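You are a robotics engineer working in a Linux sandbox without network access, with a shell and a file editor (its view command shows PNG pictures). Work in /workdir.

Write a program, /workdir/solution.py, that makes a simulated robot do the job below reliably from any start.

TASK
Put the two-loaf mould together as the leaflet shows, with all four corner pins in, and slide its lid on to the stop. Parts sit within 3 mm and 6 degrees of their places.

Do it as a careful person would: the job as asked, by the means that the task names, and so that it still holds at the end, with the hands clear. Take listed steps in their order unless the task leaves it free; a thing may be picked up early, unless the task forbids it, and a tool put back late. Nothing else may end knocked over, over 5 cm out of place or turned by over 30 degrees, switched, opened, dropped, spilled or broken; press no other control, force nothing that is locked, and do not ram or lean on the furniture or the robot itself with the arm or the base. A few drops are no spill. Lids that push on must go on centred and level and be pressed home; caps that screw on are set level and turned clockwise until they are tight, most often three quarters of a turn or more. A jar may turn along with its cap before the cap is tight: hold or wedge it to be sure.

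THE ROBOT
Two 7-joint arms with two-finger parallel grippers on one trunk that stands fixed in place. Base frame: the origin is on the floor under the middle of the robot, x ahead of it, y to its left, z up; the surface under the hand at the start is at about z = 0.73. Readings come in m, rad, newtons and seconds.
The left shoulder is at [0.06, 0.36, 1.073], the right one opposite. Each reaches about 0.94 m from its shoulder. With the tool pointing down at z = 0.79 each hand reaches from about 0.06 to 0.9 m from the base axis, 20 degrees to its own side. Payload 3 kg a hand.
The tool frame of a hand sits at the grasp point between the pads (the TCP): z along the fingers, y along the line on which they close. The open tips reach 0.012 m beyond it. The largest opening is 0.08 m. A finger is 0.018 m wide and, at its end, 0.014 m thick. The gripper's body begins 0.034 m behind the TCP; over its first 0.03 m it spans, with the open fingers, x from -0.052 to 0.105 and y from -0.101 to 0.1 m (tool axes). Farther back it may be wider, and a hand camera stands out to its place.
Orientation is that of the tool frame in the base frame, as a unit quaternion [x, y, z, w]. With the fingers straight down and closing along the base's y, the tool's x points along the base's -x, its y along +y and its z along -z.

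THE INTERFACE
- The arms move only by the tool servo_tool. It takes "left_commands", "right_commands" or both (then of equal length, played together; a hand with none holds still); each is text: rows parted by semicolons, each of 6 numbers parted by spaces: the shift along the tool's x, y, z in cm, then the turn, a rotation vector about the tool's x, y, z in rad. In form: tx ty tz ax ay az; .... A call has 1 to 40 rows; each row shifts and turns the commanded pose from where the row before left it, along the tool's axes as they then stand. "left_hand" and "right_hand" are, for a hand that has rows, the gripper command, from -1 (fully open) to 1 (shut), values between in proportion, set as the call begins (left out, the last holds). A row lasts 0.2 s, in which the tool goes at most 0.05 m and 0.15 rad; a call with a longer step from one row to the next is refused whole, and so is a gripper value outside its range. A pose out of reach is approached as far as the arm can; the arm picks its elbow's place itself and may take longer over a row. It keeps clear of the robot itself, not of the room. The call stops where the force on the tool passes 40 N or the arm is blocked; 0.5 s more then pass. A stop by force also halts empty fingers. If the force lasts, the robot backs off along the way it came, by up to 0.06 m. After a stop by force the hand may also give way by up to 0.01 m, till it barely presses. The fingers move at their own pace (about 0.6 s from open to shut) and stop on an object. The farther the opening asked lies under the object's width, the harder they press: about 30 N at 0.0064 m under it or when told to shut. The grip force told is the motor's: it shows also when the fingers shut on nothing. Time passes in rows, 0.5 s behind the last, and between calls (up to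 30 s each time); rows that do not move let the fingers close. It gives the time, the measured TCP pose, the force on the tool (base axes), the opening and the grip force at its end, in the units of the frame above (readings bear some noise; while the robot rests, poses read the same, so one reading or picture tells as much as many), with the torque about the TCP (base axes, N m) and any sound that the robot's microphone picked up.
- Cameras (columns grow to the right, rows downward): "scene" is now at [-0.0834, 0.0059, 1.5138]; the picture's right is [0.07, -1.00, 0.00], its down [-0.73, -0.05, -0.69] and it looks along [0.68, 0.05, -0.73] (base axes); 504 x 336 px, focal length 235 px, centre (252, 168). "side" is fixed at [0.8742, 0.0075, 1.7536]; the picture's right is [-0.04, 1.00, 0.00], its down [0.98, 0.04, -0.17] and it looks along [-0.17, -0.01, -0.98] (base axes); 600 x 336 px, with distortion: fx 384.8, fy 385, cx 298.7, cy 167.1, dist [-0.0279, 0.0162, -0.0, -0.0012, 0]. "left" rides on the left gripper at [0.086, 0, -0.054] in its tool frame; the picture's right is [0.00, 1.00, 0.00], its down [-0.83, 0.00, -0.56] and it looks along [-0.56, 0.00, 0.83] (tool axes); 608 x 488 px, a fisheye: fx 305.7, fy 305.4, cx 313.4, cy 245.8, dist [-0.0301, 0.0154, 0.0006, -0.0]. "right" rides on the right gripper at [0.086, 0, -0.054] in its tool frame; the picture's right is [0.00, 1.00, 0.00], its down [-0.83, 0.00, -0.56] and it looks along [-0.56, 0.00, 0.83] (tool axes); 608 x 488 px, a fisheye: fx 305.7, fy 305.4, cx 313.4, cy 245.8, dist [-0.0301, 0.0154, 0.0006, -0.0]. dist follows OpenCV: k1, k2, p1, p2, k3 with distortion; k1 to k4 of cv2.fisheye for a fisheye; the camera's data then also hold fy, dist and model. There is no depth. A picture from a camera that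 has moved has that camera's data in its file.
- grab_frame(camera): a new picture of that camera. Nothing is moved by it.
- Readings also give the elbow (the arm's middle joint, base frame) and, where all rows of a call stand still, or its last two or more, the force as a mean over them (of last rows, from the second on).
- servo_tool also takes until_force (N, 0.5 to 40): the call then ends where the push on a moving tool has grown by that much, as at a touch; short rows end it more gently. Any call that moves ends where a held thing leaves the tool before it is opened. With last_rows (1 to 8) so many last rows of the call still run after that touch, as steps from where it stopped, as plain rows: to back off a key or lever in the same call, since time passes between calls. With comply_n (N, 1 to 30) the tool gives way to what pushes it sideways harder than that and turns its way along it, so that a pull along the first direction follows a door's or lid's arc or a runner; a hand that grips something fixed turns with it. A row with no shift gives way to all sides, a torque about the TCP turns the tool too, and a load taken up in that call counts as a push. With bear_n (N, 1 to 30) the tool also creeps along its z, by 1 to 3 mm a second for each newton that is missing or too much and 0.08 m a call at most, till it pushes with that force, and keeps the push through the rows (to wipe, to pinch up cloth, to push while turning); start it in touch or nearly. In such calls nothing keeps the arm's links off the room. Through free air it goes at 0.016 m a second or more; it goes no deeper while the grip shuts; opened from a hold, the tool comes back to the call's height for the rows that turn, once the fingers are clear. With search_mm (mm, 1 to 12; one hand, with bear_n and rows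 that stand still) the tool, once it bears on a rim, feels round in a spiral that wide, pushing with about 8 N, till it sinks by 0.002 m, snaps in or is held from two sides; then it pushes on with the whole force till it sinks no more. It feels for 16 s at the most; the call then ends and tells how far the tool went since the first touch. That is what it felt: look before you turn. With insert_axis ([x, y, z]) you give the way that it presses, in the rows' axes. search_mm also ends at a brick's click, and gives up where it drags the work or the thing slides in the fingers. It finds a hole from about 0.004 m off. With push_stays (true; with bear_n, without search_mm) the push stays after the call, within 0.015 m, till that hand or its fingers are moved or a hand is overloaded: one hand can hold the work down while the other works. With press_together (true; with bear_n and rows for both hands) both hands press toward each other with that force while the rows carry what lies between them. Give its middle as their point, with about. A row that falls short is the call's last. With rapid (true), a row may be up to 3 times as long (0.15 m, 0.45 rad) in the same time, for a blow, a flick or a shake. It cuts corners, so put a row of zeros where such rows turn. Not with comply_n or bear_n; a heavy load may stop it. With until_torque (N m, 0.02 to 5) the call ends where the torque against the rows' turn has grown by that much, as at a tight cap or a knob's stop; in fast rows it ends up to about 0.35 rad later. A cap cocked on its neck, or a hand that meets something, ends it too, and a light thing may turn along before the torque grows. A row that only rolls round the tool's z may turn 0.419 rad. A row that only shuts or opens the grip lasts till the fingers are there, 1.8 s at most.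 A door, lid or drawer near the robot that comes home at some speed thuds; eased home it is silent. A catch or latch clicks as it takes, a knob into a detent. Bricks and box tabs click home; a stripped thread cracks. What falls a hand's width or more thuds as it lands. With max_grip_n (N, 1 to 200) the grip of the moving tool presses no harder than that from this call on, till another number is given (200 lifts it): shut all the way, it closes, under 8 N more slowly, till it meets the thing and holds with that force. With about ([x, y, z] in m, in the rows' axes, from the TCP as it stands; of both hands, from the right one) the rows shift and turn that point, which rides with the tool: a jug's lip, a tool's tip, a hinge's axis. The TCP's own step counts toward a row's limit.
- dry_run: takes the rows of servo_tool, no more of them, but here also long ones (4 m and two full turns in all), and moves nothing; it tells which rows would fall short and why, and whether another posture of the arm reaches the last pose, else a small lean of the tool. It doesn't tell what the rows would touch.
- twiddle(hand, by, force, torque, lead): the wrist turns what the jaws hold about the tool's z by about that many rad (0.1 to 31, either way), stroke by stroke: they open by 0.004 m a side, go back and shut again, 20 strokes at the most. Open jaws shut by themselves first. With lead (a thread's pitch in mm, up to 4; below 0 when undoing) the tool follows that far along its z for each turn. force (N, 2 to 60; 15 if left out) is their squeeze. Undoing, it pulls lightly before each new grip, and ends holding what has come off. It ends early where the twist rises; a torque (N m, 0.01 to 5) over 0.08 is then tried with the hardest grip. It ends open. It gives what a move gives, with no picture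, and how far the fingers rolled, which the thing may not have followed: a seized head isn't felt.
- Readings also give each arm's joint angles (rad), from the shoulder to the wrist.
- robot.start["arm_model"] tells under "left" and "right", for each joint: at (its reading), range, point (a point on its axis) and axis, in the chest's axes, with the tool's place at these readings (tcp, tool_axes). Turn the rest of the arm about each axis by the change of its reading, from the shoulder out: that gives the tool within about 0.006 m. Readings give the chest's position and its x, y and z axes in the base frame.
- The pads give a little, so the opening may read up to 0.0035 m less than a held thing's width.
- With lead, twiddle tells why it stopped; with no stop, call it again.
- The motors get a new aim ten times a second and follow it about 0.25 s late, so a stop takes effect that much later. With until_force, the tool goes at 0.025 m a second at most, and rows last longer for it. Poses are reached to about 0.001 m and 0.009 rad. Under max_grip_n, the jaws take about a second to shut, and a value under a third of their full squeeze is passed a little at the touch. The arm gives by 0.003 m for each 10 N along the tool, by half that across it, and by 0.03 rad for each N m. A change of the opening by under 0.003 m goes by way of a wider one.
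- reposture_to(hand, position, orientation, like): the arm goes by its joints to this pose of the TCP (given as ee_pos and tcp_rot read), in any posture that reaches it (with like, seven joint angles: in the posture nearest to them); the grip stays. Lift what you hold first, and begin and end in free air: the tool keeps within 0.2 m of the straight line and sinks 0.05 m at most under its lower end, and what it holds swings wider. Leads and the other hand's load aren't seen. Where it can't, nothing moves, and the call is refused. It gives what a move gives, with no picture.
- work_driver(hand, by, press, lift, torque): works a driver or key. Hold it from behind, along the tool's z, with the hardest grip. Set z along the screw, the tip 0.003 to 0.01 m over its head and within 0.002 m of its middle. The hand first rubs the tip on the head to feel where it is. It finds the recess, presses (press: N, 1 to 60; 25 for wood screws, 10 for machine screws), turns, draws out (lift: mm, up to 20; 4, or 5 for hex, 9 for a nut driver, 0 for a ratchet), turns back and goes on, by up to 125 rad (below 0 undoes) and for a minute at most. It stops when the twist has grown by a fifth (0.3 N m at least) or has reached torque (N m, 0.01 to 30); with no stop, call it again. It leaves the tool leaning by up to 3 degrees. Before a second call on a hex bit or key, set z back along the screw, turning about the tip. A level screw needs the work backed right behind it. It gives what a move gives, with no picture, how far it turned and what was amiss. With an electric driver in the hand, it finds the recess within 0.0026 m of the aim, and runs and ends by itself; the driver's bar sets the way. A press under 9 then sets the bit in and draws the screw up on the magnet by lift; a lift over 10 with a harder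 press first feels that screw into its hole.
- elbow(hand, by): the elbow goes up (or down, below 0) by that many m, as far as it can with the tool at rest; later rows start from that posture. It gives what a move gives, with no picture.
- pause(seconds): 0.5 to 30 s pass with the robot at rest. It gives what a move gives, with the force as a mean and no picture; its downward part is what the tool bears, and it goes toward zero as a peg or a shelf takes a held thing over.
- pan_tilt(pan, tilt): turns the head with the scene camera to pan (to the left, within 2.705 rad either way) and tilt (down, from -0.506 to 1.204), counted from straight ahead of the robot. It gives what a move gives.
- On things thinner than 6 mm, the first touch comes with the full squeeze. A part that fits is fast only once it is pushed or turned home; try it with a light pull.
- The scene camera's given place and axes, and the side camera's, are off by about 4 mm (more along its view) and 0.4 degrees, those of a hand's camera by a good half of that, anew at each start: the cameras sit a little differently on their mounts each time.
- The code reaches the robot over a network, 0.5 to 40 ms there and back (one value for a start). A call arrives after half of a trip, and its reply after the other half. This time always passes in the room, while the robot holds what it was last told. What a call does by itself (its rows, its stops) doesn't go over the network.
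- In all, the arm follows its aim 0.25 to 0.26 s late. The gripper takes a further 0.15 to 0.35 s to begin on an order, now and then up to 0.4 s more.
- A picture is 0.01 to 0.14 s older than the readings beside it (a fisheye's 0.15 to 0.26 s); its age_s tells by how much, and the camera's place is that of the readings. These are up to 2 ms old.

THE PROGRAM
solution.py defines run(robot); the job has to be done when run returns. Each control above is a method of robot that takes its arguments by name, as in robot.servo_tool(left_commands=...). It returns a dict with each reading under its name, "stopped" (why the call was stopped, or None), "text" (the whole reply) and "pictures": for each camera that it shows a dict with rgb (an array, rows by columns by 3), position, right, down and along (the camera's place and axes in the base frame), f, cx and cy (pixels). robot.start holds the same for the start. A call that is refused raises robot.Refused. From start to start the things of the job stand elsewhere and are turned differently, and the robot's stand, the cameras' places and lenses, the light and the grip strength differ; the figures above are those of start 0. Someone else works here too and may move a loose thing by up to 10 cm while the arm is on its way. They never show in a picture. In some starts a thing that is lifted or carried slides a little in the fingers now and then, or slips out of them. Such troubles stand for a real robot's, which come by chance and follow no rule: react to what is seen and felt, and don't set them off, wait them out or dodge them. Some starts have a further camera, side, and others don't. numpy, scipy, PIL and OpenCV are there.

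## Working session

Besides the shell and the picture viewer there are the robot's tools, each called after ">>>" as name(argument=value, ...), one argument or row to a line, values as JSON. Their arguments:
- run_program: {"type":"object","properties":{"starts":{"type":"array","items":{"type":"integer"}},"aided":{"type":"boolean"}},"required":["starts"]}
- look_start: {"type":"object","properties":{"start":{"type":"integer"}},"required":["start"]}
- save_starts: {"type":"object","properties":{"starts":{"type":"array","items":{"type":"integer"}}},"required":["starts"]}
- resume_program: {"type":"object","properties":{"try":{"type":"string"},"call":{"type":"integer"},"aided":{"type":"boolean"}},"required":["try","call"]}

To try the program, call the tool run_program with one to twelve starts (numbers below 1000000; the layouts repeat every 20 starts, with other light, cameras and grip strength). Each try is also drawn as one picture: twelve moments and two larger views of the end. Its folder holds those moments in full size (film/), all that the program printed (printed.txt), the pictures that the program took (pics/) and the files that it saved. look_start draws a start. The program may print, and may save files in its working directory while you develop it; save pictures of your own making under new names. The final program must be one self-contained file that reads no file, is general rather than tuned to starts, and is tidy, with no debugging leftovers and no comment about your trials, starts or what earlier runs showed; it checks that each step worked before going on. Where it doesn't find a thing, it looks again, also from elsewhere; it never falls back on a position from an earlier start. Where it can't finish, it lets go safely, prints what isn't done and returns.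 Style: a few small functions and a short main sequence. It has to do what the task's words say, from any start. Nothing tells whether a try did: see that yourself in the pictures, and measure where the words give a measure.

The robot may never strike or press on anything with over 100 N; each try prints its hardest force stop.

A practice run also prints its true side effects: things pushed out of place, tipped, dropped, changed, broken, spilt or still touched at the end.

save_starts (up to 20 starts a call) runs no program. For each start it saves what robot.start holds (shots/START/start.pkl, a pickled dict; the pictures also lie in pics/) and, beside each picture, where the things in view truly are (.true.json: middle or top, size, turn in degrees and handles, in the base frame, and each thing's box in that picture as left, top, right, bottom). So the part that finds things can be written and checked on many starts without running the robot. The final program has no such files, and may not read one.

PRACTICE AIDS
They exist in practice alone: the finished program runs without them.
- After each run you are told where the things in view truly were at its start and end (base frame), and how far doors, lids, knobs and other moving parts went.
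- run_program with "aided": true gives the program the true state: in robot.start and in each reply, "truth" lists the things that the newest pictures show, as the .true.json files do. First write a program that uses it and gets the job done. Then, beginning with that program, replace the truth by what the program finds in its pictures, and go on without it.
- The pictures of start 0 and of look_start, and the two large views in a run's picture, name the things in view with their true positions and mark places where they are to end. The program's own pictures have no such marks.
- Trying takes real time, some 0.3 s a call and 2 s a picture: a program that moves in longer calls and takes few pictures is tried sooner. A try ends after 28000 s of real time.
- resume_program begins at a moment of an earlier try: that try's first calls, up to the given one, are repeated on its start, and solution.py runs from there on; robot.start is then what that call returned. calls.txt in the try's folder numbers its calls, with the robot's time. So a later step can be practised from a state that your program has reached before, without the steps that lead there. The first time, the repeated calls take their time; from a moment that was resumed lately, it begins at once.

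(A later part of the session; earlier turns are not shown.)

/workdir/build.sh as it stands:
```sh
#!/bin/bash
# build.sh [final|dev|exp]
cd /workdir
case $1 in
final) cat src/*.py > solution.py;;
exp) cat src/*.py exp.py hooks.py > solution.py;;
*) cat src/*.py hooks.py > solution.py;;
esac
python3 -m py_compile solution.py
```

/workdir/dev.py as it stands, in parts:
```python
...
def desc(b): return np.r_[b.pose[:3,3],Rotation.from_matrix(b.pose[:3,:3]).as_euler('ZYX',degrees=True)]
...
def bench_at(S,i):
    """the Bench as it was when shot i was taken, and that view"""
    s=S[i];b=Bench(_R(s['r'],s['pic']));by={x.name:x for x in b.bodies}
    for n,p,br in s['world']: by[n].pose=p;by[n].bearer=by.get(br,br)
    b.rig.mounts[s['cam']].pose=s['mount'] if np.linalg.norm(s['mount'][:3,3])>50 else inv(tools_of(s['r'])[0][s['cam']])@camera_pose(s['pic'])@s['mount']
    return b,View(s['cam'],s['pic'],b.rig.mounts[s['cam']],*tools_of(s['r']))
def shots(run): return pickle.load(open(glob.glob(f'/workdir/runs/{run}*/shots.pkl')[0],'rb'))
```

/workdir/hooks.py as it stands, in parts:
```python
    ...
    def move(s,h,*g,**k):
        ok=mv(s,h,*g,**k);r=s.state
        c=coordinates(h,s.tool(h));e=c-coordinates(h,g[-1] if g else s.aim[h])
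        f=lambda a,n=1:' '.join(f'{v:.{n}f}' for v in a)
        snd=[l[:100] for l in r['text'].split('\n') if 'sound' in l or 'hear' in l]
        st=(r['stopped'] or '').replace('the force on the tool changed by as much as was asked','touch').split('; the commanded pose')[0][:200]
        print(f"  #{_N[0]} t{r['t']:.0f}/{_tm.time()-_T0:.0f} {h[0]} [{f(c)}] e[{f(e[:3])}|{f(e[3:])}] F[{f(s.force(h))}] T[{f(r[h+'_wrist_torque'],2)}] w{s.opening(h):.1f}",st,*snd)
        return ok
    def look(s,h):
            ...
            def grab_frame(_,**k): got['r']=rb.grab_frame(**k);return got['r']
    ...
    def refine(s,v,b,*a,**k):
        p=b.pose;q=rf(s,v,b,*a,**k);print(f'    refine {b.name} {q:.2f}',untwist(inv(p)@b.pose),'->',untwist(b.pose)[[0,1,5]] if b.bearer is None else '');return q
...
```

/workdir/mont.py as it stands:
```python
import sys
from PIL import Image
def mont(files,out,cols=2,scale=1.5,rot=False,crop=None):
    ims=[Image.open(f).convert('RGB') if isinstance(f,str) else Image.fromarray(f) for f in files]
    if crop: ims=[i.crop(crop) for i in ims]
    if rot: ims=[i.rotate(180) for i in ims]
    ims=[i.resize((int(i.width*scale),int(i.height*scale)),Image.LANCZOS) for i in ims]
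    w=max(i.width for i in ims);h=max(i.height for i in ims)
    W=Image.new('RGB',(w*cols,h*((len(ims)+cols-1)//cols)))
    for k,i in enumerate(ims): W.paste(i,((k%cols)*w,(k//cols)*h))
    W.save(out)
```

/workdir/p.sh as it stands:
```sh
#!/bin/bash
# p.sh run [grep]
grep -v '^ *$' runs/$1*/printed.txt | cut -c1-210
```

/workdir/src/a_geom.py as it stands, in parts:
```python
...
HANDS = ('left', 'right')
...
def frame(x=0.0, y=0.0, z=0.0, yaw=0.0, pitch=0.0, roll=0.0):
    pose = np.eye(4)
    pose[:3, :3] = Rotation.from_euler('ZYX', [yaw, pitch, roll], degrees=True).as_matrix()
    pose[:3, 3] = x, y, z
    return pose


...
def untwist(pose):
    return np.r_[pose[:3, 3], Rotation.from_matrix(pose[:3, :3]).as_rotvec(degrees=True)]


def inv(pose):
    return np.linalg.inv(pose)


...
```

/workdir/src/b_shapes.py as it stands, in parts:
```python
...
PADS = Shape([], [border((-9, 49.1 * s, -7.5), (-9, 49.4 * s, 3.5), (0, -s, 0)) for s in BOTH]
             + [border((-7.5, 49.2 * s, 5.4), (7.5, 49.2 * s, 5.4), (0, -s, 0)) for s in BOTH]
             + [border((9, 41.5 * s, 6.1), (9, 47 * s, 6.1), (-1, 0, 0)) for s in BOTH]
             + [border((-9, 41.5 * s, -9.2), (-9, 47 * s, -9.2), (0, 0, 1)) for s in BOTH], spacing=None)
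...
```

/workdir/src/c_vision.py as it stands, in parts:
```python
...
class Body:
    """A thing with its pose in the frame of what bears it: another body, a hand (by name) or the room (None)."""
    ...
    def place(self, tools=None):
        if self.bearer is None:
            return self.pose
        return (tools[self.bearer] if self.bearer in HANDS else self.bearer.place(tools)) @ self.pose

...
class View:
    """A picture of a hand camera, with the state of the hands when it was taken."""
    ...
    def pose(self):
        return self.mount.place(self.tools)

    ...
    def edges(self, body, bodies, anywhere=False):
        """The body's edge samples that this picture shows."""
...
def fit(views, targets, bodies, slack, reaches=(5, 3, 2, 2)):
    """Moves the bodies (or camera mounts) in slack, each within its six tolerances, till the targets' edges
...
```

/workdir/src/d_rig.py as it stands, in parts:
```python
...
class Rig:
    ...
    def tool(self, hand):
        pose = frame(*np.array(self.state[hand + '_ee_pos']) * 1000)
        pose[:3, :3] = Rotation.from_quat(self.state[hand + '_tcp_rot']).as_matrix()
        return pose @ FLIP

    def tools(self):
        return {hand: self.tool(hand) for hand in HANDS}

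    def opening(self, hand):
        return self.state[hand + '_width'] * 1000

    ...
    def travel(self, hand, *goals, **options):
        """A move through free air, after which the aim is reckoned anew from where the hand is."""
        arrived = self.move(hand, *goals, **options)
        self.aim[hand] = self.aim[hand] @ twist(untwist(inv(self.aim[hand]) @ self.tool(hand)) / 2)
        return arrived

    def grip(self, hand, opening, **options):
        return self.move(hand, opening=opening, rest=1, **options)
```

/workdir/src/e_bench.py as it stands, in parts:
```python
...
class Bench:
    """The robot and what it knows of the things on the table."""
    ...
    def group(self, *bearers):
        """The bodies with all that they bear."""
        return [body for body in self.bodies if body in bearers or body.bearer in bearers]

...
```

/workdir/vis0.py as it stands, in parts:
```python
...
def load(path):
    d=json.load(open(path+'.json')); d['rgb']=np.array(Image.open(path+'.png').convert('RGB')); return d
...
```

View /workdir/v/a.png

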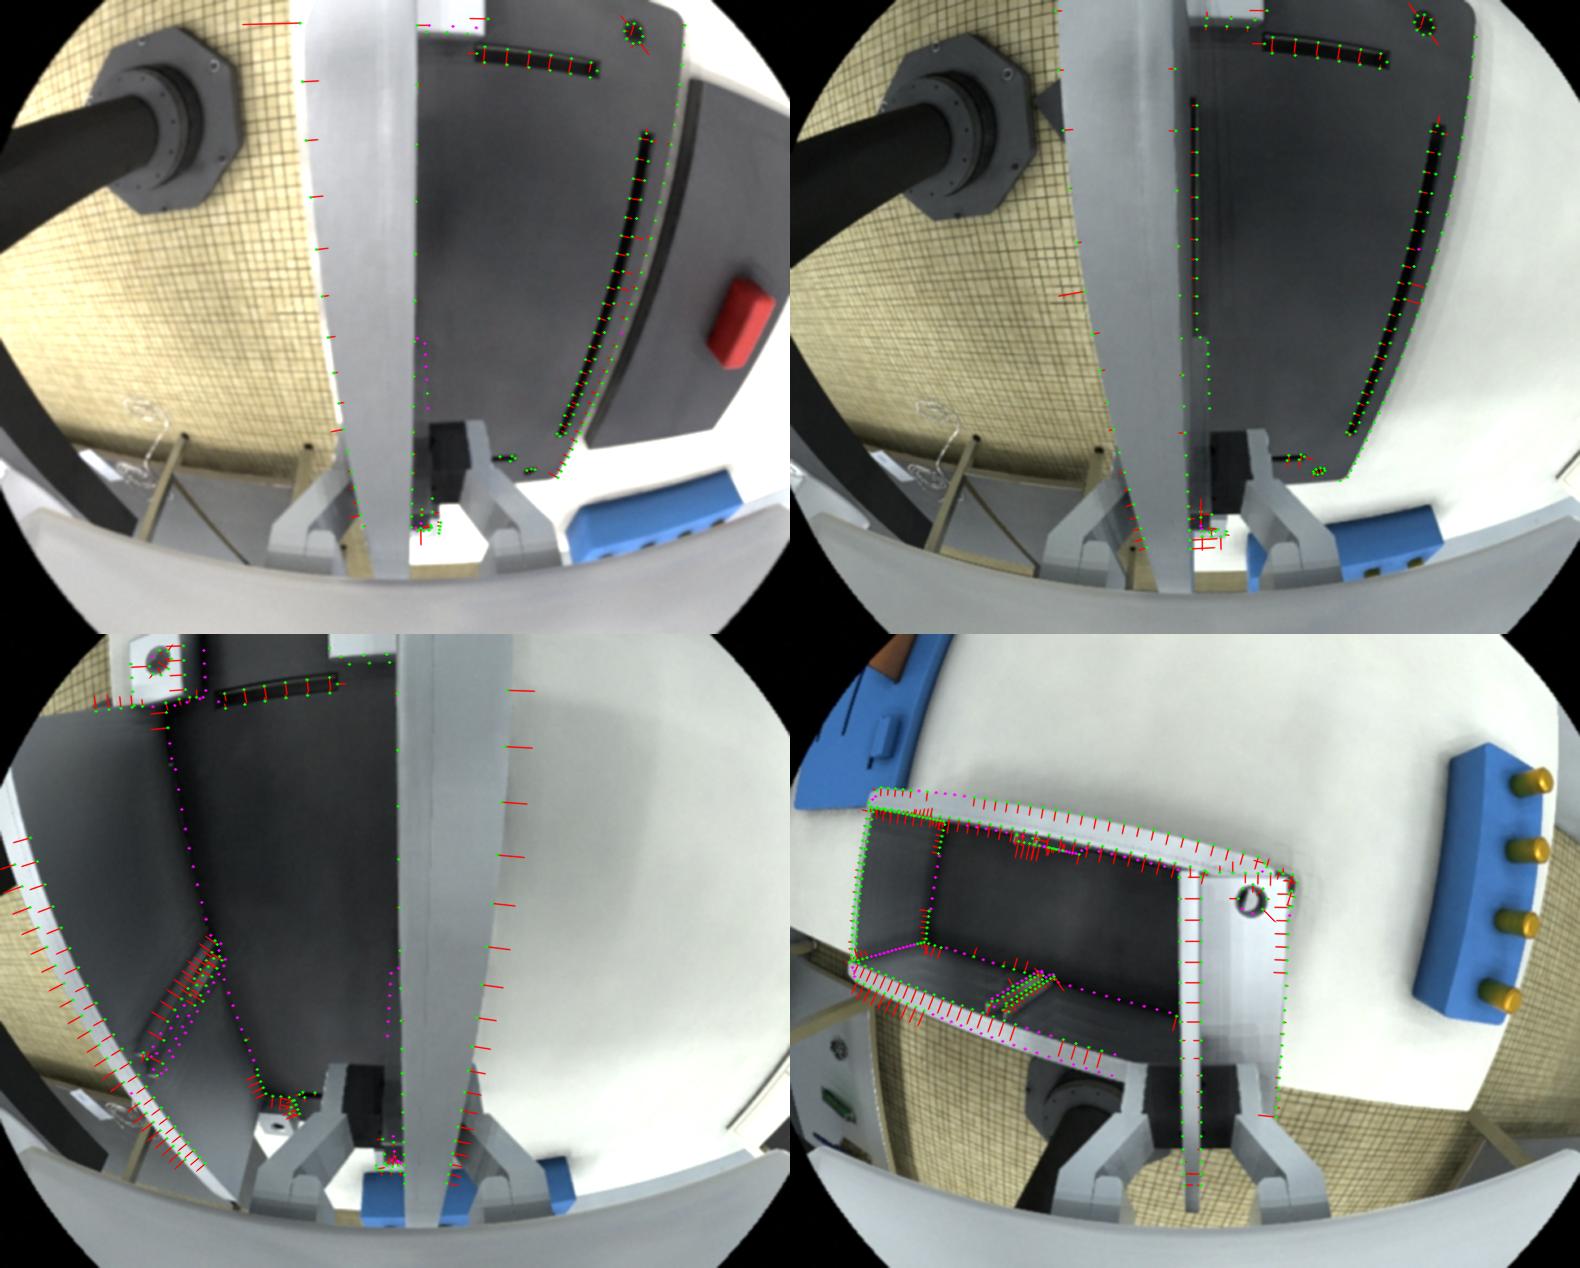

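```bash
cd /workdir; cat > mkstate.py <<'E'
"""mkstate.py run shot -> state.py (dev only)"""
from dev import *
S=shots(sys.argv[1]);i=int(sys.argv[2]);s=S[i]
M={}
for t in S[:i+1]: M[t['cam']]=t['mount'].tolist()
for t in S[i+1:]: M.setdefault(t['cam'],t['mount'].tolist())
W=[(n,None if p is None else p.tolist(),b) for n,p,b in s['world']]
open('state.py','w').write(f'''
_M={M!r}
_W={W!r}
def restore(robot):
    robot.start=dict(robot.start,pictures={{h:robot.grab_frame(camera=h)['pictures'][h] for h in HANDS}})
    b=Bench(robot);by={{x.name:x for x in b.bodies}}
    for n,p,br in _W: by[n].pose=None if p is None else np.array(p);by[n].bearer=by.get(br,br)
    for h in _M: b.rig.mounts[h].pose=np.array(_M[h])
    return b
''')
print('call',s['call'])
E
sed -i 's/cat src\/\*.py exp.py hooks.py/cat src\/*.py state.py exp.py hooks.py/' build.sh
python3 mkstate.py 010_start3 7
cat > exp.py <<'E'

def run(robot):
    b=restore(robot);rig=b.rig;h='left';part=b.sides[0];base=b.base
    part.pose=inv(frame(0,2.5,54.3))
    def at(*a): return base.pose@part.seat@frame(*a)@inv(part.pose)
    def miss(): return untwist(inv(base.pose@part.seat)@part.place(rig.tools()))
    def reref():
        rig.grip(h,24);rig.move(h,at(0,0,0));rig.grip(h,0)
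        part.pose=inv(rig.tool(h))@base.pose@part.seat;part.pose[1,3]=-2.5;part.pose[:3,:3]=np.eye(3)
        rig.aim[h]=rig.tool(h)
    def trial(kind,*off):
        x,y,yaw=off
        rig.move(h,at(0,0,16),step=8)
        v=rig.look(h);b.refine(v,base)
        rig.travel(h,at(x,y,14,yaw));rig.travel(h,at(x,y,13,yaw))
        m0=miss()
        if kind=='plain': rig.move(h,at(x,y,-5,yaw),step=4)
        if kind=='comply': rig.move(h,at(x,y,-4,yaw),step=2,comply_n=1)
        if kind=='bear': rig.move(h,rest=10,bear_n=10)
        if kind=='bearc': rig.move(h,rest=10,bear_n=10,comply_n=1)
        if kind=='search': rig.move(h,rest=3,bear_n=12,search_mm=4);print(rig.state['text'][:400])
        m=miss()
        print('RESULT',kind,off,m0,m)
        if m[2]>2:
            rig.aim[h]=rig.tool(h);rig.grip(h,14);rig.move(h,rest=2)
        reref()
    for off in [(2,0,0),(0,1.5,0),(-3,1,1)]:
        for kind in ('plain','comply','bear','bearc','search'):
            try: trial(kind,*off)
            except robot.Refused as e: print('REFUSED',kind,e)
E
./build.sh exp
```

```text
call 40
```

>>> resume_program(
  try="010_start3",
  call=40,
  aided=true,
)

```text
start 3: the program ran to its end; ended at 253 s after 143 calls; force stops 2, the hardest at 49 N; side effects: mould lid on the floor; mould side2 is still touched; picture: runs/011_start3/film.png
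truly, at the start (base frame, m): black mould base middle [0.804, -0.099, 0.738], turned -92.0 degrees; black sliding lid middle [0.655, -0.069, 0.747], turned -94.0 degrees; long mould side middle [0.817, 0.228, 0.776], turned 5.0 degrees; short mould end middle [0.729, 0.15, 0.775], turned 5.0 degrees; long mould side middle [0.813, 0.272, 0.776], turned 5.0 degrees; short mould end middle [0.916, 0.166, 0.775], turned 5.0 degrees; copper divider middle [0.822, 0.166, 0.769], turned 5.0 degrees; brass corner pin middle [0.659, -0.301, 0.771], turned -86.0 degrees; brass corner pin middle [0.704, -0.298, 0.771], turned -86.0 degrees; brass corner pin middle [0.749, -0.295, 0.771], turned -86.0 degrees; brass corner pin middle [0.794, -0.292, 0.771], turned -86.0 degrees; pin holder middle [0.726, -0.297, 0.752], turned 4.0 degrees; red press bar middle [0.75, 0.338, 0.76], turned 0.0 degrees; grey clamp plate middle [0.75, 0.406, 0.76], turned 0.0 degrees
truly, at the end (base frame, m): black mould base middle [0.632, -0.032, 0.738], turned -91.0 degrees; black sliding lid middle [0.332, -0.029, 0.017], turned -59.0 degrees; long mould side middle [0.817, 0.228, 0.776], turned 5.0 degrees; short mould end middle [0.729, 0.15, 0.775], turned 5.0 degrees; long mould side middle [0.592, -0.023, 0.782], turned -91.0 degrees; short mould end middle [0.916, 0.166, 0.775], turned 5.0 degrees; copper divider middle [0.822, 0.166, 0.769], turned 5.0 degrees; brass corner pin middle [0.659, -0.301, 0.771], turned -86.0 degrees; brass corner pin middle [0.704, -0.298, 0.771], turned -86.0 degrees; brass corner pin middle [0.749, -0.295, 0.771], turned -86.0 degrees; brass corner pin middle [0.794, -0.292, 0.771], turned -86.0 degrees; pin holder middle [0.726, -0.297, 0.752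], turned 4.0 degrees; slotted holder middle [0.818, 0.211, 0.745], turned 5.0 degrees; red press bar middle [0.75, 0.338, 0.76], turned 0.0 degrees
```

```bash
cd /workdir; ./p.sh 011 | grep -v 'shot\|w24\|w14\|w23.9' | awk '/RESULT/{print prev2; print prev; print; next} /REFUSED|EXC|felt/{print; next} /^  #/{ if ($0 ~ /stopped/ || 1){prev2=prev; prev=$0}} /refine|TRUE/{print}' | cut -c1-220
```

```text
    refine base 0.79 [ 0.24 -0.08  0.    0.    0.   -0.02] -> [631.75 -35.56 -90.06]
  #7 t76/110 l [589.5 -36.8 813.1 -90.3 0.0 0.0] e[-0.7 0.7 -0.2|-0.3 0.0 0.0] F[0.0 0.3 -2.3] T[-0.01 -0.02 0.01] w9.0 
  #8 t78/114 l [590.6 -37.4 799.5 -90.3 0.4 0.2] e[0.4 0.1 4.2|-0.3 0.4 0.2] F[0.5 2.7 8.8] T[0.10 0.05 -0.03] w9.0 
RESULT plain (2, 0, 0) [ 1.27 -0.75 12.8   0.    0.   -0.27] [ 1.49  0.58 -0.81  0.24  0.41 -0.27]
      TRUE long mould side [593. -37. 792.] yaw -90.0 tilt 0
    refine base 0.78 [1.17 0.35 0.   0.   0.   0.11] -> [632.1  -36.73 -89.95]
  #16 t85/129 l [590.2 -38.0 813.0 -89.8 0.2 -0.1] e[-0.4 0.2 0.8|0.1 0.2 -0.1] F[0.4 -0.1 -1.8] T[0.00 -0.01 0.02] w9.0 
  #17 t87/134 l [590.2 -34.0 799.1 -90.1 -1.1 -0.1] e[-0.4 4.2 3.9|-0.1 -1.1 -0.1] F[3.2 -2.3 3.5] T[0.33 -0.18 0.00] w9.0 
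RESULT comply (2, 0, 0) [ 1.57 -0.47 13.81 -0.08  0.24  0.11] [-1.24 -0.47 -0.07 -0.08 -1.05 -0.13]
      TRUE long mould side [592. -36. 792.] yaw -90.0 tilt 2
    refine base 0.86 [-0.09 -1.1   0.    0.    0.   -0.07] -> [631.   -36.64 -90.01]
  #25 t95/151 l [589.0 -33.7 813.6 -90.1 0.3 -0.3] e[-0.5 0.3 0.5|-0.1 0.3 -0.3] F[0.0 -0.6 -1.3] T[0.01 -0.02 0.01] w8.7 
  #26 t97/156 l [590.4 -32.4 808.3 -90.2 -0.6 -0.4] e[0.0 0.0 0.0|0.0 0.0 0.0] F[-2.2 4.5 8.0] T[-0.23 0.19 0.04] w8.7 
RESULT bear (2, 0, 0) [ 1.38 -0.81 13.54 -0.32  0.32 -0.07] [ 0.92  0.5   8.32 -0.41 -0.57 -0.15]
    refine base 0.72 [0.14 0.1  0.   0.   0.   0.02] -> [631.1  -36.79 -89.99]
  #36 t107/173 l [589.6 -35.4 808.3 -90.1 -0.0 -0.2] e[-0.0 -0.2 -0.6|-0.1 -0.0 -0.2] F[0.7 -0.1 -2.6] T[-0.01 -0.01 0.05] w8.8 
  #37 t109/180 l [589.0 -34.0 795.7 -90.0 -0.2 0.0] e[0.0 0.0 0.0|0.0 0.0 0.0] F[-2.3 0.0 8.4] T[-0.02 0.03 -0.02] w8.8 
RESULT bearc (2, 0, 0) [ 2.16 -0.15 12.45 -0.16  0.   -0.09] [ 0.91 -0.6  -0.15 -0.   -0.16 -0.01]
    refine base 0.68 [-0.33 -0.07  0.    0.    0.   -0.02] -> [631.04 -36.46 -90.01]
  #45 t116/195 l [589.8 -34.4 804.8 -90.0 -0.2 0.1] e[0.3 -0.2 0.2|0.0 -0.2 0.1] F[0.2 -0.3 -2.3] T[0.05 -0.04 0.04] w8.8 
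  #46 t119/202 l [589.6 -32.8 791.8 -90.0 0.2 0.1] e[0.0 0.0 0.0|0.0 0.0 0.0] F[-0.1 0.2 -2.5] T[0.04 -0.01 -0.02] w8.8 stopped in row 3 (left hand): it sank and bears again, or is held from two sides
RESULT search (2, 0, 0) [ 2.4   0.33 13.24  0.08 -0.24  0.01] [0.41 0.13 0.21 0.08 0.24 0.01]
    refine base 0.86 [ 0.39 -0.53  0.    0.    0.   -0.17] -> [630.51 -36.84 -90.18]
  #54 t126/218 l [590.6 -32.7 803.7 -90.2 -0.1 -0.1] e[0.1 0.4 -1.1|0.0 -0.1 -0.1] F[0.5 -0.7 -2.9] T[0.04 -0.02 -0.04] w8.7 
  #55 t128/222 l [590.8 -33.3 791.8 -90.0 -0.1 -0.1] e[0.3 -0.2 5.0|0.2 -0.1 -0.1] F[-7.4 3.1 9.3] T[0.00 0.17 0.03] w8.7 
RESULT plain (0, 1.5, 0) [-0.36  1.52 11.91 -0.08 -0.08  0.01] [ 0.24  1.73  0.01 -0.08 -0.08  0.18]
    refine base 0.78 [0.06 1.02 0.   0.   0.   0.06] -> [631.52 -36.91 -90.12]
  #63 t135/240 l [591.7 -32.5 804.8 -90.2 -0.1 -0.2] e[0.2 0.0 0.0|-0.0 -0.1 -0.2] F[-0.5 0.3 -2.1] T[0.02 -0.02 0.00] w8.9 
  #64 t137/246 l [590.5 -32.6 791.8 -90.0 0.0 -0.2] e[-1.0 -0.1 4.0|0.1 0.0 -0.2] F[-4.5 1.3 6.5] T[0.04 0.03 0.04] w8.9 
RESULT comply (0, 1.5, 0) [ 0.04  1.47 13.05 -0.24 -0.08 -0.04] [ 0.09  0.35  0.04 -0.16 -0.    0.12]
    refine base 0.70 [-0.19  0.02  0.    0.    0.    0.02] -> [631.54 -36.72 -90.1 ]
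  #72 t144/265 l [591.8 -31.8 804.7 -90.0 0.0 -0.3] e[0.3 0.4 -0.5|0.1 0.0 -0.3] F[-0.1 0.5 -2.1] T[0.00 -0.01 -0.01] w8.8 
  #73 t147/272 l [591.1 -32.8 792.3 -90.2 0.1 0.1] e[0.0 0.0 0.0|0.0 0.0 0.0] F[-5.0 2.8 8.0] T[0.01 0.08 0.00] w8.8 
RESULT bear (0, 1.5, 0) [-0.43  1.5  12.51 -0.32 -0.    0.1 ] [ 0.5   1.11  0.08  0.08  0.08 -0.06]
    refine base 0.74 [ 0.03  0.77  0.    0.    0.   -0.07] -> [632.31 -36.75 -90.17]
  #81 t154/287 l [591.9 -31.2 800.9 -90.1 0.2 -0.0] e[-0.4 0.1 0.1|0.1 0.2 -0.0] F[-0.4 -0.6 -2.8] T[0.04 0.00 -0.03] w9.2 
  #82 t156/293 l [591.3 -31.6 787.7 -90.2 -0.1 0.1] e[0.0 0.0 0.0|0.0 0.0 0.0] F[-1.5 1.5 8.9] T[0.00 -0.13 -0.04] w9.2 
RESULT bearc (0, 1.5, 0) [-0.18  1.08 13.1  -0.    0.16  0.09] [ 0.4   0.53 -0.08  0.08 -0.08  0.01]
    refine base 0.69 [-0.21 -0.85  0.    0.    0.    0.  ] -> [631.47 -36.53 -90.17]
  #90 t164/311 l [590.2 -30.0 795.4 -90.2 -0.0 -0.3] e[-1.3 0.3 0.0|0.0 -0.0 -0.3] F[0.5 -0.7 -2.6] T[0.00 0.02 0.02] w9.1 
  #91 t182/362 l [590.4 -30.2 781.6 -89.6 -0.2 0.1] e[0.0 0.0 0.0|0.0 0.0 0.0] F[-0.4 1.6 5.7] T[-0.06 0.06 -0.25] w9.1 
RESULT search (0, 1.5, 0) [-0.33  0.01 13.04 -0.32 -0.    0.01] [ 0.04  0.53 -0.75  0.08 -0.24  0.58]
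      TRUE long mould side [591. -35. 789.] yaw -91.0 tilt 0
    refine base 0.73 [-0.41 -0.16  0.    0.    0.   -0.26] -> [631.3  -36.12 -90.43]
  #99 t189/378 l [590.4 -27.3 793.2 -89.8 0.2 -0.3] e[-0.4 -0.6 -1.4|-0.4 0.2 -0.3] F[-0.4 -0.2 -2.6] T[0.00 0.00 -0.04] w9.0 
  #100 t190/382 l [590.2 -28.0 781.7 -89.8 -0.3 0.3] e[-0.6 -1.3 5.1|-0.4 -0.3 0.3] F[-1.7 -4.3 8.4] T[0.28 0.13 -0.13] w9.0 
RESULT plain (-3, 1, 1) [-2.52  0.39 11.59 -0.32  0.16  0.6 ] [-1.52  0.6   0.12  0.33 -0.32  0.6 ]
    refine base 0.70 [-2.27 -0.41  0.    0.    0.    0.01] -> [630.91 -33.85 -90.42]
  #108 t198/396 l [590.3 -23.7 794.3 -89.5 0.1 -0.2] e[-0.1 -0.3 -0.5|-0.1 0.1 -0.2] F[-0.5 -0.3 -2.3] T[0.04 0.03 0.00] w8.9 
  #109 t200/400 l [590.4 -24.0 792.6 -89.5 -0.1 0.1] e[0.0 -0.6 14.8|-0.1 -0.1 0.1] F[-1.6 2.4 25.1] T[0.15 0.14 0.02] w8.9 
RESULT comply (-3, 1, 1) [-2.71  0.77 12.52 -0.24  0.08  0.91] [-2.31  1.08 10.83  0.08 -0.08  0.91]
      TRUE long mould side [592. -29. 802.] yaw -91.0 tilt 0
    refine base 0.92 [ 0.16 -0.01  0.    0.    0.   -0.09] -> [630.9  -34.01 -90.51]
  #119 t210/424 l [590.1 -22.3 805.0 -89.7 0.2 0.0] e[-0.3 -0.2 -0.3|-0.2 0.2 0.0] F[-1.0 1.2 -2.9] T[0.00 0.00 0.03] w9.1 
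  #120 t213/431 l [589.9 -23.3 791.7 -90.0 0.2 -0.1] e[0.0 0.0 0.0|0.0 0.0 0.0] F[-2.5 0.9 5.0] T[0.08 0.14 -0.13] w9.1 
RESULT bear (-3, 1, 1) [-2.95  0.72 12.64 -0.    0.16  0.84] [-2.03  0.41 -0.67 -0.08  0.24  0.51]
      TRUE long mould side [592. -27. 797.] yaw -90.0 tilt 2
    refine base 0.80 [-0.3  -0.15  0.    0.    0.    0.03] -> [630.75 -33.7  -90.48]
  #128 t220/450 l [590.0 -20.4 801.3 -89.2 -0.3 -0.0] e[-0.2 0.7 -0.9|0.3 -0.3 -0.0] F[-0.2 0.1 -1.3] T[-0.01 -0.03 -0.01] w9.0 
  #129 t222/458 l [591.3 -21.3 792.7 -89.4 -1.1 -0.0] e[0.0 0.0 0.0|0.0 0.0 0.0] F[-0.2 0.9 7.9] T[0.10 0.06 -0.01] w9.0 
RESULT bearc (-3, 1, 1) [-3.42  0.85 12.18  0.   -0.32  1.29] [-1.93  2.14  3.72  0.   -1.13  1.13]
      TRUE black mould base [630. -33. 738.] yaw -91.0 tilt 0
      TRUE long mould side [589. -29. 794.] yaw -91.0 tilt 1
    refine base 0.89 [ 0.41 -0.48  0.    0.    0.   -0.17] -> [630.27 -34.11 -90.65]
  #139 t232/483 l [588.7 -21.4 800.4 -89.8 0.4 -0.6] e[-1.1 -0.2 -4.7|-0.2 0.4 -0.6] F[0.0 0.2 -1.9] T[-0.02 -0.01 -0.02] w8.8 
  #140 t249/533 l [593.2 -18.5 788.8 -91.2 2.3 -0.8] e[0.0 0.0 0.0|0.0 0.0 0.0] F[-5.2 3.9 6.9] T[0.18 0.17 0.03] w8.8 
RESULT search (-3, 1, 1) [-3.12 -0.54  8.23 -0.57  0.4   0.81] [-7.63  3.51 -3.62 -0.82  2.26 -0.48]
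```

```bash
cd /workdir; cat > t.py <<'E'
from dev import *
class R0:
    def __init__(s,st): s.start=st
out=[]
for n in range(20):
    st=pickle.load(open(f'shots/{n}/start.pkl','rb'))
    b=Bench(R0(st));rig=b.rig
    for h in HANDS:
        m=rig.mounts[h];m0=m.pose.copy()
        v=View(h,st['pictures'][h],m,rig.tools(),{k:rig.opening(k) for k in HANDS})
        pads=Body('pads',PADS,np.eye(4),h)
        q=fit([v],[pads],[],{m:(3,3,3,.05,.05,.05)},(10,7,5,3,2))
        out.append(np.r_[m0[:3,3],m.pose[:3,3]-m0[:3,3],untwist(inv(m0)@m.pose)[:3],q,v.focal[0]])
out=np.array(out);print(out.mean(0),out.std(0),sep='\n')
for run in ('010_start0','010_start3','010_start4'):
    S=shots(run)
    for i in (0,1):
        s=S[i];b,v=bench_at(S,i);h=s['cam'];m=b.rig.mounts[h];m0=m.pose.copy()
        pads=Body('pads',PADS,np.eye(4),h)
        q=fit([v],[pads],[],{m:(3,3,3,.05,.05,.05)},(10,7,5,3,2))
        j=[t['mount'] for t in S[2:] if t['cam']==h][0]
        print(run,h,m0[:3,3],untwist(inv(m0)@m.pose),untwist(inv(m0)@j))
E
python3 t.py
```

```text
[-85.7    0.02  54.32  -0.22   0.25   1.14   0.25   0.46  -1.07   0.93 305.7 ]
[0.42 0.44 0.62 1.8  1.55 2.07 1.55 1.46 2.33 0.08 0.  ]
010_start0 right [-85.8  -0.3  53.8] [-1.45  2.81 -2.04 -0.   -0.    0.  ] [-1.42  2.4  -1.94 -0.26 -0.02 -0.01]
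010_start0 left [-86.2   0.1  54.8] [ 0.89 -1.62 -3.37 -0.   -0.   -0.  ] [ 0.97 -1.65 -3.31  0.05 -0.07 -0.04]
010_start3 right [-85.5   -0.57  54.1 ] [-1.37 -1.71 -2.39 -0.   -0.   -0.  ] [-1.3  -1.64 -2.51 -0.01 -0.08 -0.08]
010_start3 left [-85.71  -0.17  54.63] [ 1.56 -0.1  -1.19 -0.   -0.   -0.  ] [ 1.76 -0.13 -1.11 -0.02 -0.13 -0.09]
010_start4 right [-85.3    0.23  53.8 ] [-0.95 -0.09 -1.97 -0.   -0.   -0.  ] [-0.94 -0.41 -1.93 -0.2  -0.01 -0.01]
010_start4 left [-85.1  -0.5  54.8] [-0.52  1.12 -4.15 -0.    0.    0.  ] [-0.54  0.79 -4.05 -0.08 -0.01  0.  ]
```

```bash
cd /workdir; cat > t.py <<'E'
from dev import *
for run in ('010_start0','010_start3','010_start4'):
    S=shots(run)
    for i,s in enumerate(S):
        j=i+1 if i<2 else i
        b,v=bench_at(S,i)
        if i<2:
            b2,_=bench_at(S,2)
            for x,y in zip(b.bodies,b2.bodies):
                if x.bearer is None: x.pose=y.pose
            v.mount.pose=[t['mount'] for t in S[2:] if t['cam']==s['cam']][0]
        for t in (b.base,b.lid,b.rack,b.block):
            if t.bearer is not None or t.pose is None: continue
            e=sum(len(v.edges(m,b.bodies)) for m in b.group(t))
            if e<120: continue
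            p=t.pose
            q0=b.refine(v,t);p1=t.pose
            q=b.refine(v,t,(15,15,5,0,0,8))
            if q>.6: print(run[4:],i,s['cam'][0],f'{t.name:11s}',e,f'{q0:.2f} {q:.2f} h={v.pose[2,3]-t.pose[2,3]:.0f} dz={t.pose[2,3]-p[2,3]:.2f}',desc(t)[[0,1,3]],(t.pose-p1)[:2,3])
            t.pose=p
E
python3 t.py
```

```text
start0 0 r base        279 0.95 0.95 h=292 dz=-0.51 [833.05 -65.47 -81.83] [0.41 0.09]
start0 0 r lid         138 0.97 0.97 h=299 dz=0.29 [ 626.71 -111.71  -88.1 ] [-0.02 -0.04]
start0 0 r rack        558 0.91 0.91 h=307 dz=-0.15 [734.76 182.78  -6.44] [0.07 0.15]
start0 0 r pin holder  329 0.92 0.91 h=309 dz=-1.88 [ 771.61 -277.92    1.5 ] [ 1.05 -0.76]
start0 1 l base        295 0.97 0.97 h=291 dz=-0.45 [834.74 -66.76 -82.  ] [ 0.32 -0.18]
start0 1 l lid         167 0.81 0.84 h=299 dz=-0.89 [ 628.1  -112.56  -88.22] [ 0.09 -0.59]
start0 1 l rack        784 0.84 0.85 h=306 dz=0.16 [736.39 181.8   -6.39] [-0.03 -0.02]
start0 1 l pin holder  304 0.91 0.95 h=308 dz=-1.45 [ 771.98 -279.57    1.45] [ 0.74 -1.73]
start0 2 l base        190 0.87 0.87 h=103 dz=-0.07 [835.91 -66.41 -82.08] [ 0.18 -0.  ]
start0 2 l lid         184 0.89 0.89 h=111 dz=-0.00 [ 628.06 -111.23  -88.34] [ 0. -0.]
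start0 2 l rack        251 0.86 0.86 h=120 dz=-0.53 [738.9  184.29  -6.86] [1.   1.06]
start0 2 l pin holder  171 0.85 0.86 h=120 dz=-0.66 [ 773.26 -279.21    1.53] [ 0.98 -0.75]
start0 3 r base        264 0.81 0.87 h=92 dz=0.35 [834.23 -65.79 -81.88] [-0.33  0.25]
start0 4 r base        279 0.84 0.84 h=110 dz=0.01 [632.34 -70.59 -89.86] [-0.02  0.  ]
start0 4 r rack        328 0.87 0.87 h=126 dz=0.31 [736.22 182.88  -6.59] [-0.44 -0.5 ]
start0 4 r pin holder  203 0.88 0.87 h=127 dz=-0.89 [ 773.74 -279.07    1.78] [ 1.72 -1.34]
start0 5 l lid         171 0.77 0.77 h=180 dz=-0.44 [763.69 -65.51 -89.68] [ 0.28 -0.54]
start0 5 l rack        583 0.69 0.68 h=188 dz=0.07 [736.81 181.86  -6.4 ] [0.02 0.04]
start0 6 l base        131 0.79 0.90 h=134 dz=-0.57 [632.08 -71.55 -89.9 ] [ 0.4  -0.49]
start0 6 l lid         154 0.90 0.90 h=141 dz=-0.19 [762.99 -64.33 -89.54] [ 0.14 -0.07]
start0 7 l base        128 0.79 0.79 h=130 dz=0.41 [631.87 -70.98 -89.9 ] [-0.27 -0.01]
start0 7 l lid         152 0.92 0.92 h=138 dz=0.05 [763.39 -64.03 -89.57] [-0.05  0.01]
start0 8 l base        128 0.79 0.79 h=130 dz=0.43 [631.86 -70.98 -89.89] [-0.27  0.01]
start0 8 l lid         152 0.92 0.92 h=138 dz=0.06 [763.37 -64.02 -89.57] [-0.06  0.03]
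start3 0 r base        279 0.95 0.95 h=290 dz=0.19 [804.58 -99.38 -91.6 ] [-0.12 -0.03]
start3 0 r lid         146 0.97 0.97 h=298 dz=-0.03 [655.88 -69.7  -94.14] [0.01 0.01]
start3 0 r rack        741 0.78 0.81 h=306 dz=0.80 [817.98 211.31   5.12] [-0.45 -0.9 ]
start3 0 r pin holder  330 0.90 0.91 h=307 dz=-1.05 [ 727.35 -297.65    4.18] [ 0.47 -0.46]
start3 1 l base        295 0.94 0.95 h=292 dz=-1.06 [ 804.47 -100.09  -91.62] [ 0.53 -0.57]
start3 1 l lid         176 0.76 0.72 h=300 dz=-0.76 [655.44 -69.87 -94.09] [ 0.11 -0.49]
start3 1 l rack        831 0.83 0.83 h=307 dz=0.29 [817.79 210.96   4.96] [-0.1  -0.05]
start3 1 l pin holder  193 0.96 0.96 h=309 dz=-2.02 [ 727.33 -299.03    4.04] [ 0.93 -2.61]
start3 2 l base        160 0.79 0.78 h=116 dz=0.07 [805.33 -99.73 -91.76] [-0.12  0.12]
start3 2 l lid         184 0.87 0.86 h=123 dz=0.23 [655.69 -69.52 -94.11] [-0.1  -0.03]
start3 2 l rack        227 0.82 0.83 h=131 dz=0.35 [819.31 212.45   4.79] [-0.53 -0.5 ]
start3 2 l pin holder  202 0.94 0.94 h=132 dz=-0.01 [ 727.26 -298.18    4.33] [ 0.   -0.01]
start3 3 r base        268 0.70 0.85 h=87 dz=0.42 [804.4  -99.89 -91.61] [-0.38 -0.21]
start3 3 r rack        157 0.77 0.77 h=103 dz=0.58 [818.87 211.87   5.  ] [-1.46 -1.46]
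start3 4 r base        279 0.72 0.82 h=108 dz=0.39 [632.72 -35.13 -89.99] [-0.3   0.32]
start3 4 r rack        519 0.78 0.77 h=123 dz=1.64 [817.88 210.59   5.04] [-2.54 -3.06]
start3 4 r pin holder  283 0.91 0.91 h=124 dz=0.77 [ 727.07 -298.31    4.17] [-1.26  1.46]
start3 5 l rack        575 0.72 0.72 h=185 dz=0.11 [818.34 210.63   5.08] [-0.04  0.07]
start3 7 l base        124 0.76 0.74 h=128 dz=0.62 [631.5  -35.23 -90.05] [-0.44 -0.04]
start3 9 l base        265 0.84 0.85 h=170 dz=0.67 [631.27 -35.36 -90.01] [0.85 0.7 ]
start3 9 l rack        413 0.71 0.73 h=186 dz=0.50 [817.81 210.92   4.89] [0.1  0.12]
start3 10 l base        190 0.59 0.60 h=131 dz=0.34 [630.63 -35.15 -90.14] [0.36 0.29]
start3 11 l base        372 0.67 0.64 h=168 dz=0.60 [631.64 -34.77 -90.12] [0.17 0.2 ]
start3 12 l base        430 0.80 0.80 h=170 dz=0.62 [631.21 -35.36 -90.11] [0.63 0.43]
start3 12 l rack        230 0.89 0.89 h=186 dz=-0.01 [817.3  210.86   4.99] [-0.01  0.  ]
start3 13 l base        471 0.72 0.70 h=193 dz=-0.52 [632.24 -35.59 -89.95] [ 0.22 -0.25]
start3 13 l rack        129 0.92 0.91 h=207 dz=0.81 [818.09 210.95   5.05] [-0.55 -0.78]
start3 14 l base        475 0.72 0.72 h=193 dz=-0.31 [632.03 -35.17 -89.94] [ 0.16 -0.1 ]
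start3 14 l rack        128 0.89 0.89 h=208 dz=0.56 [818.26 211.35   5.01] [-0.38 -0.5 ]
start3 15 l base        557 0.63 0.64 h=167 dz=0.08 [632.3  -34.74 -90.04] [-0.08  0.22]
start3 16 l rack        200 0.95 0.96 h=217 dz=0.24 [817.98 211.06   4.99] [ 0.   -0.01]
start3 17 l pin holder  311 0.94 0.94 h=240 dz=-0.07 [ 726.27 -297.09    4.18] [ 0.02 -0.06]
start3 18 l pin holder  310 0.94 0.95 h=242 dz=-0.01 [ 726.43 -297.13    4.34] [ 0.   -0.01]
start3 19 l base        353 0.57 0.64 h=225 dz=0.60 [632.24 -35.32 -89.41] [ 0.14 -0.36]
start3 19 l pin holder  309 0.95 0.94 h=242 dz=0.36 [ 726.33 -297.32    4.29] [-0.09  0.29]
start3 20 l base        363 0.55 0.69 h=219 dz=1.74 [632.36 -37.26 -89.73] [ 0.37 -2.17]
start3 20 l pin holder  310 0.94 0.94 h=237 dz=-0.45 [ 726.2  -297.11    4.26] [ 0.1  -0.31]
start4 0 r base        279 0.95 0.95 h=290 dz=-0.34 [ 811.04 -110.54  -88.4 ] [0.23 0.07]
start4 0 r lid         141 0.94 0.94 h=297 dz=0.10 [637.4  -82.25 -97.13] [-0.01 -0.02]
start4 0 r rack        594 0.80 0.81 h=306 dz=0.04 [763.53 187.99  -5.54] [-0.02 -0.04]
start4 0 r pin holder  327 0.92 0.94 h=307 dz=-1.80 [ 831.78 -294.      3.13] [ 1.51 -0.8 ]
start4 1 l base        295 0.86 0.86 h=292 dz=-0.04 [ 809.39 -112.21  -88.48] [ 0.03 -0.03]
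start4 1 l rack        832 0.84 0.84 h=308 dz=0.10 [762.69 186.54  -5.78] [-0.   -0.01]
start4 1 l pin holder  323 0.90 0.89 h=311 dz=-2.42 [ 830.08 -298.52    3.61] [ 1.83 -3.56]
start4 2 l lid         184 0.78 0.79 h=118 dz=-0.43 [637.37 -82.19 -97.29] [ 0.1  -0.18]
start4 2 l rack        230 0.65 0.76 h=127 dz=-1.41 [766.32 188.72  -6.12] [1.73 1.36]
start4 3 r base        271 0.68 0.83 h=91 dz=0.54 [ 811.16 -110.7   -88.18] [-0.41 -0.61]
start4 3 r pin holder  200 0.88 0.89 h=107 dz=0.27 [ 831.84 -293.98    3.47] [-0.44  0.47]
start4 4 r base        279 0.86 0.89 h=109 dz=0.16 [633.22 -58.98 -90.08] [-0.18  0.05]
start4 4 r rack        438 0.79 0.77 h=124 dz=0.79 [763.98 188.45  -5.63] [-1.23 -0.8 ]
start4 4 r pin holder  168 0.90 0.83 h=126 dz=-1.37 [ 835.57 -296.37    3.94] [ 3.68 -2.53]
start4 5 l lid         147 0.82 0.81 h=180 dz=-0.37 [761.35 -61.11 -90.19] [ 0.22 -0.36]
start4 5 l rack        570 0.71 0.72 h=187 dz=0.29 [762.92 187.21  -5.61] [-0.06  0.1 ]
start4 6 l base        122 0.69 0.69 h=133 dz=0.03 [632.61 -58.83 -90.37] [-0.03  0.01]
start4 6 l lid         153 0.76 0.92 h=142 dz=-0.96 [763.49 -58.33 -90.43] [ 0.66 -0.91]
start4 7 l lid         155 0.92 0.90 h=139 dz=-1.05 [763.51 -58.35 -90.41] [0.74 0.03]
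start4 8 l lid         154 0.90 0.88 h=139 dz=-0.83 [763.55 -58.49 -90.37] [ 0.53 -0.17]
start4 9 l lid         155 0.90 0.90 h=140 dz=-0.79 [763.33 -58.62 -90.44] [ 0.65 -0.15]
start4 10 l lid         151 0.92 0.92 h=135 dz=-0.79 [763.51 -58.71 -90.42] [ 0.63 -0.21]
```

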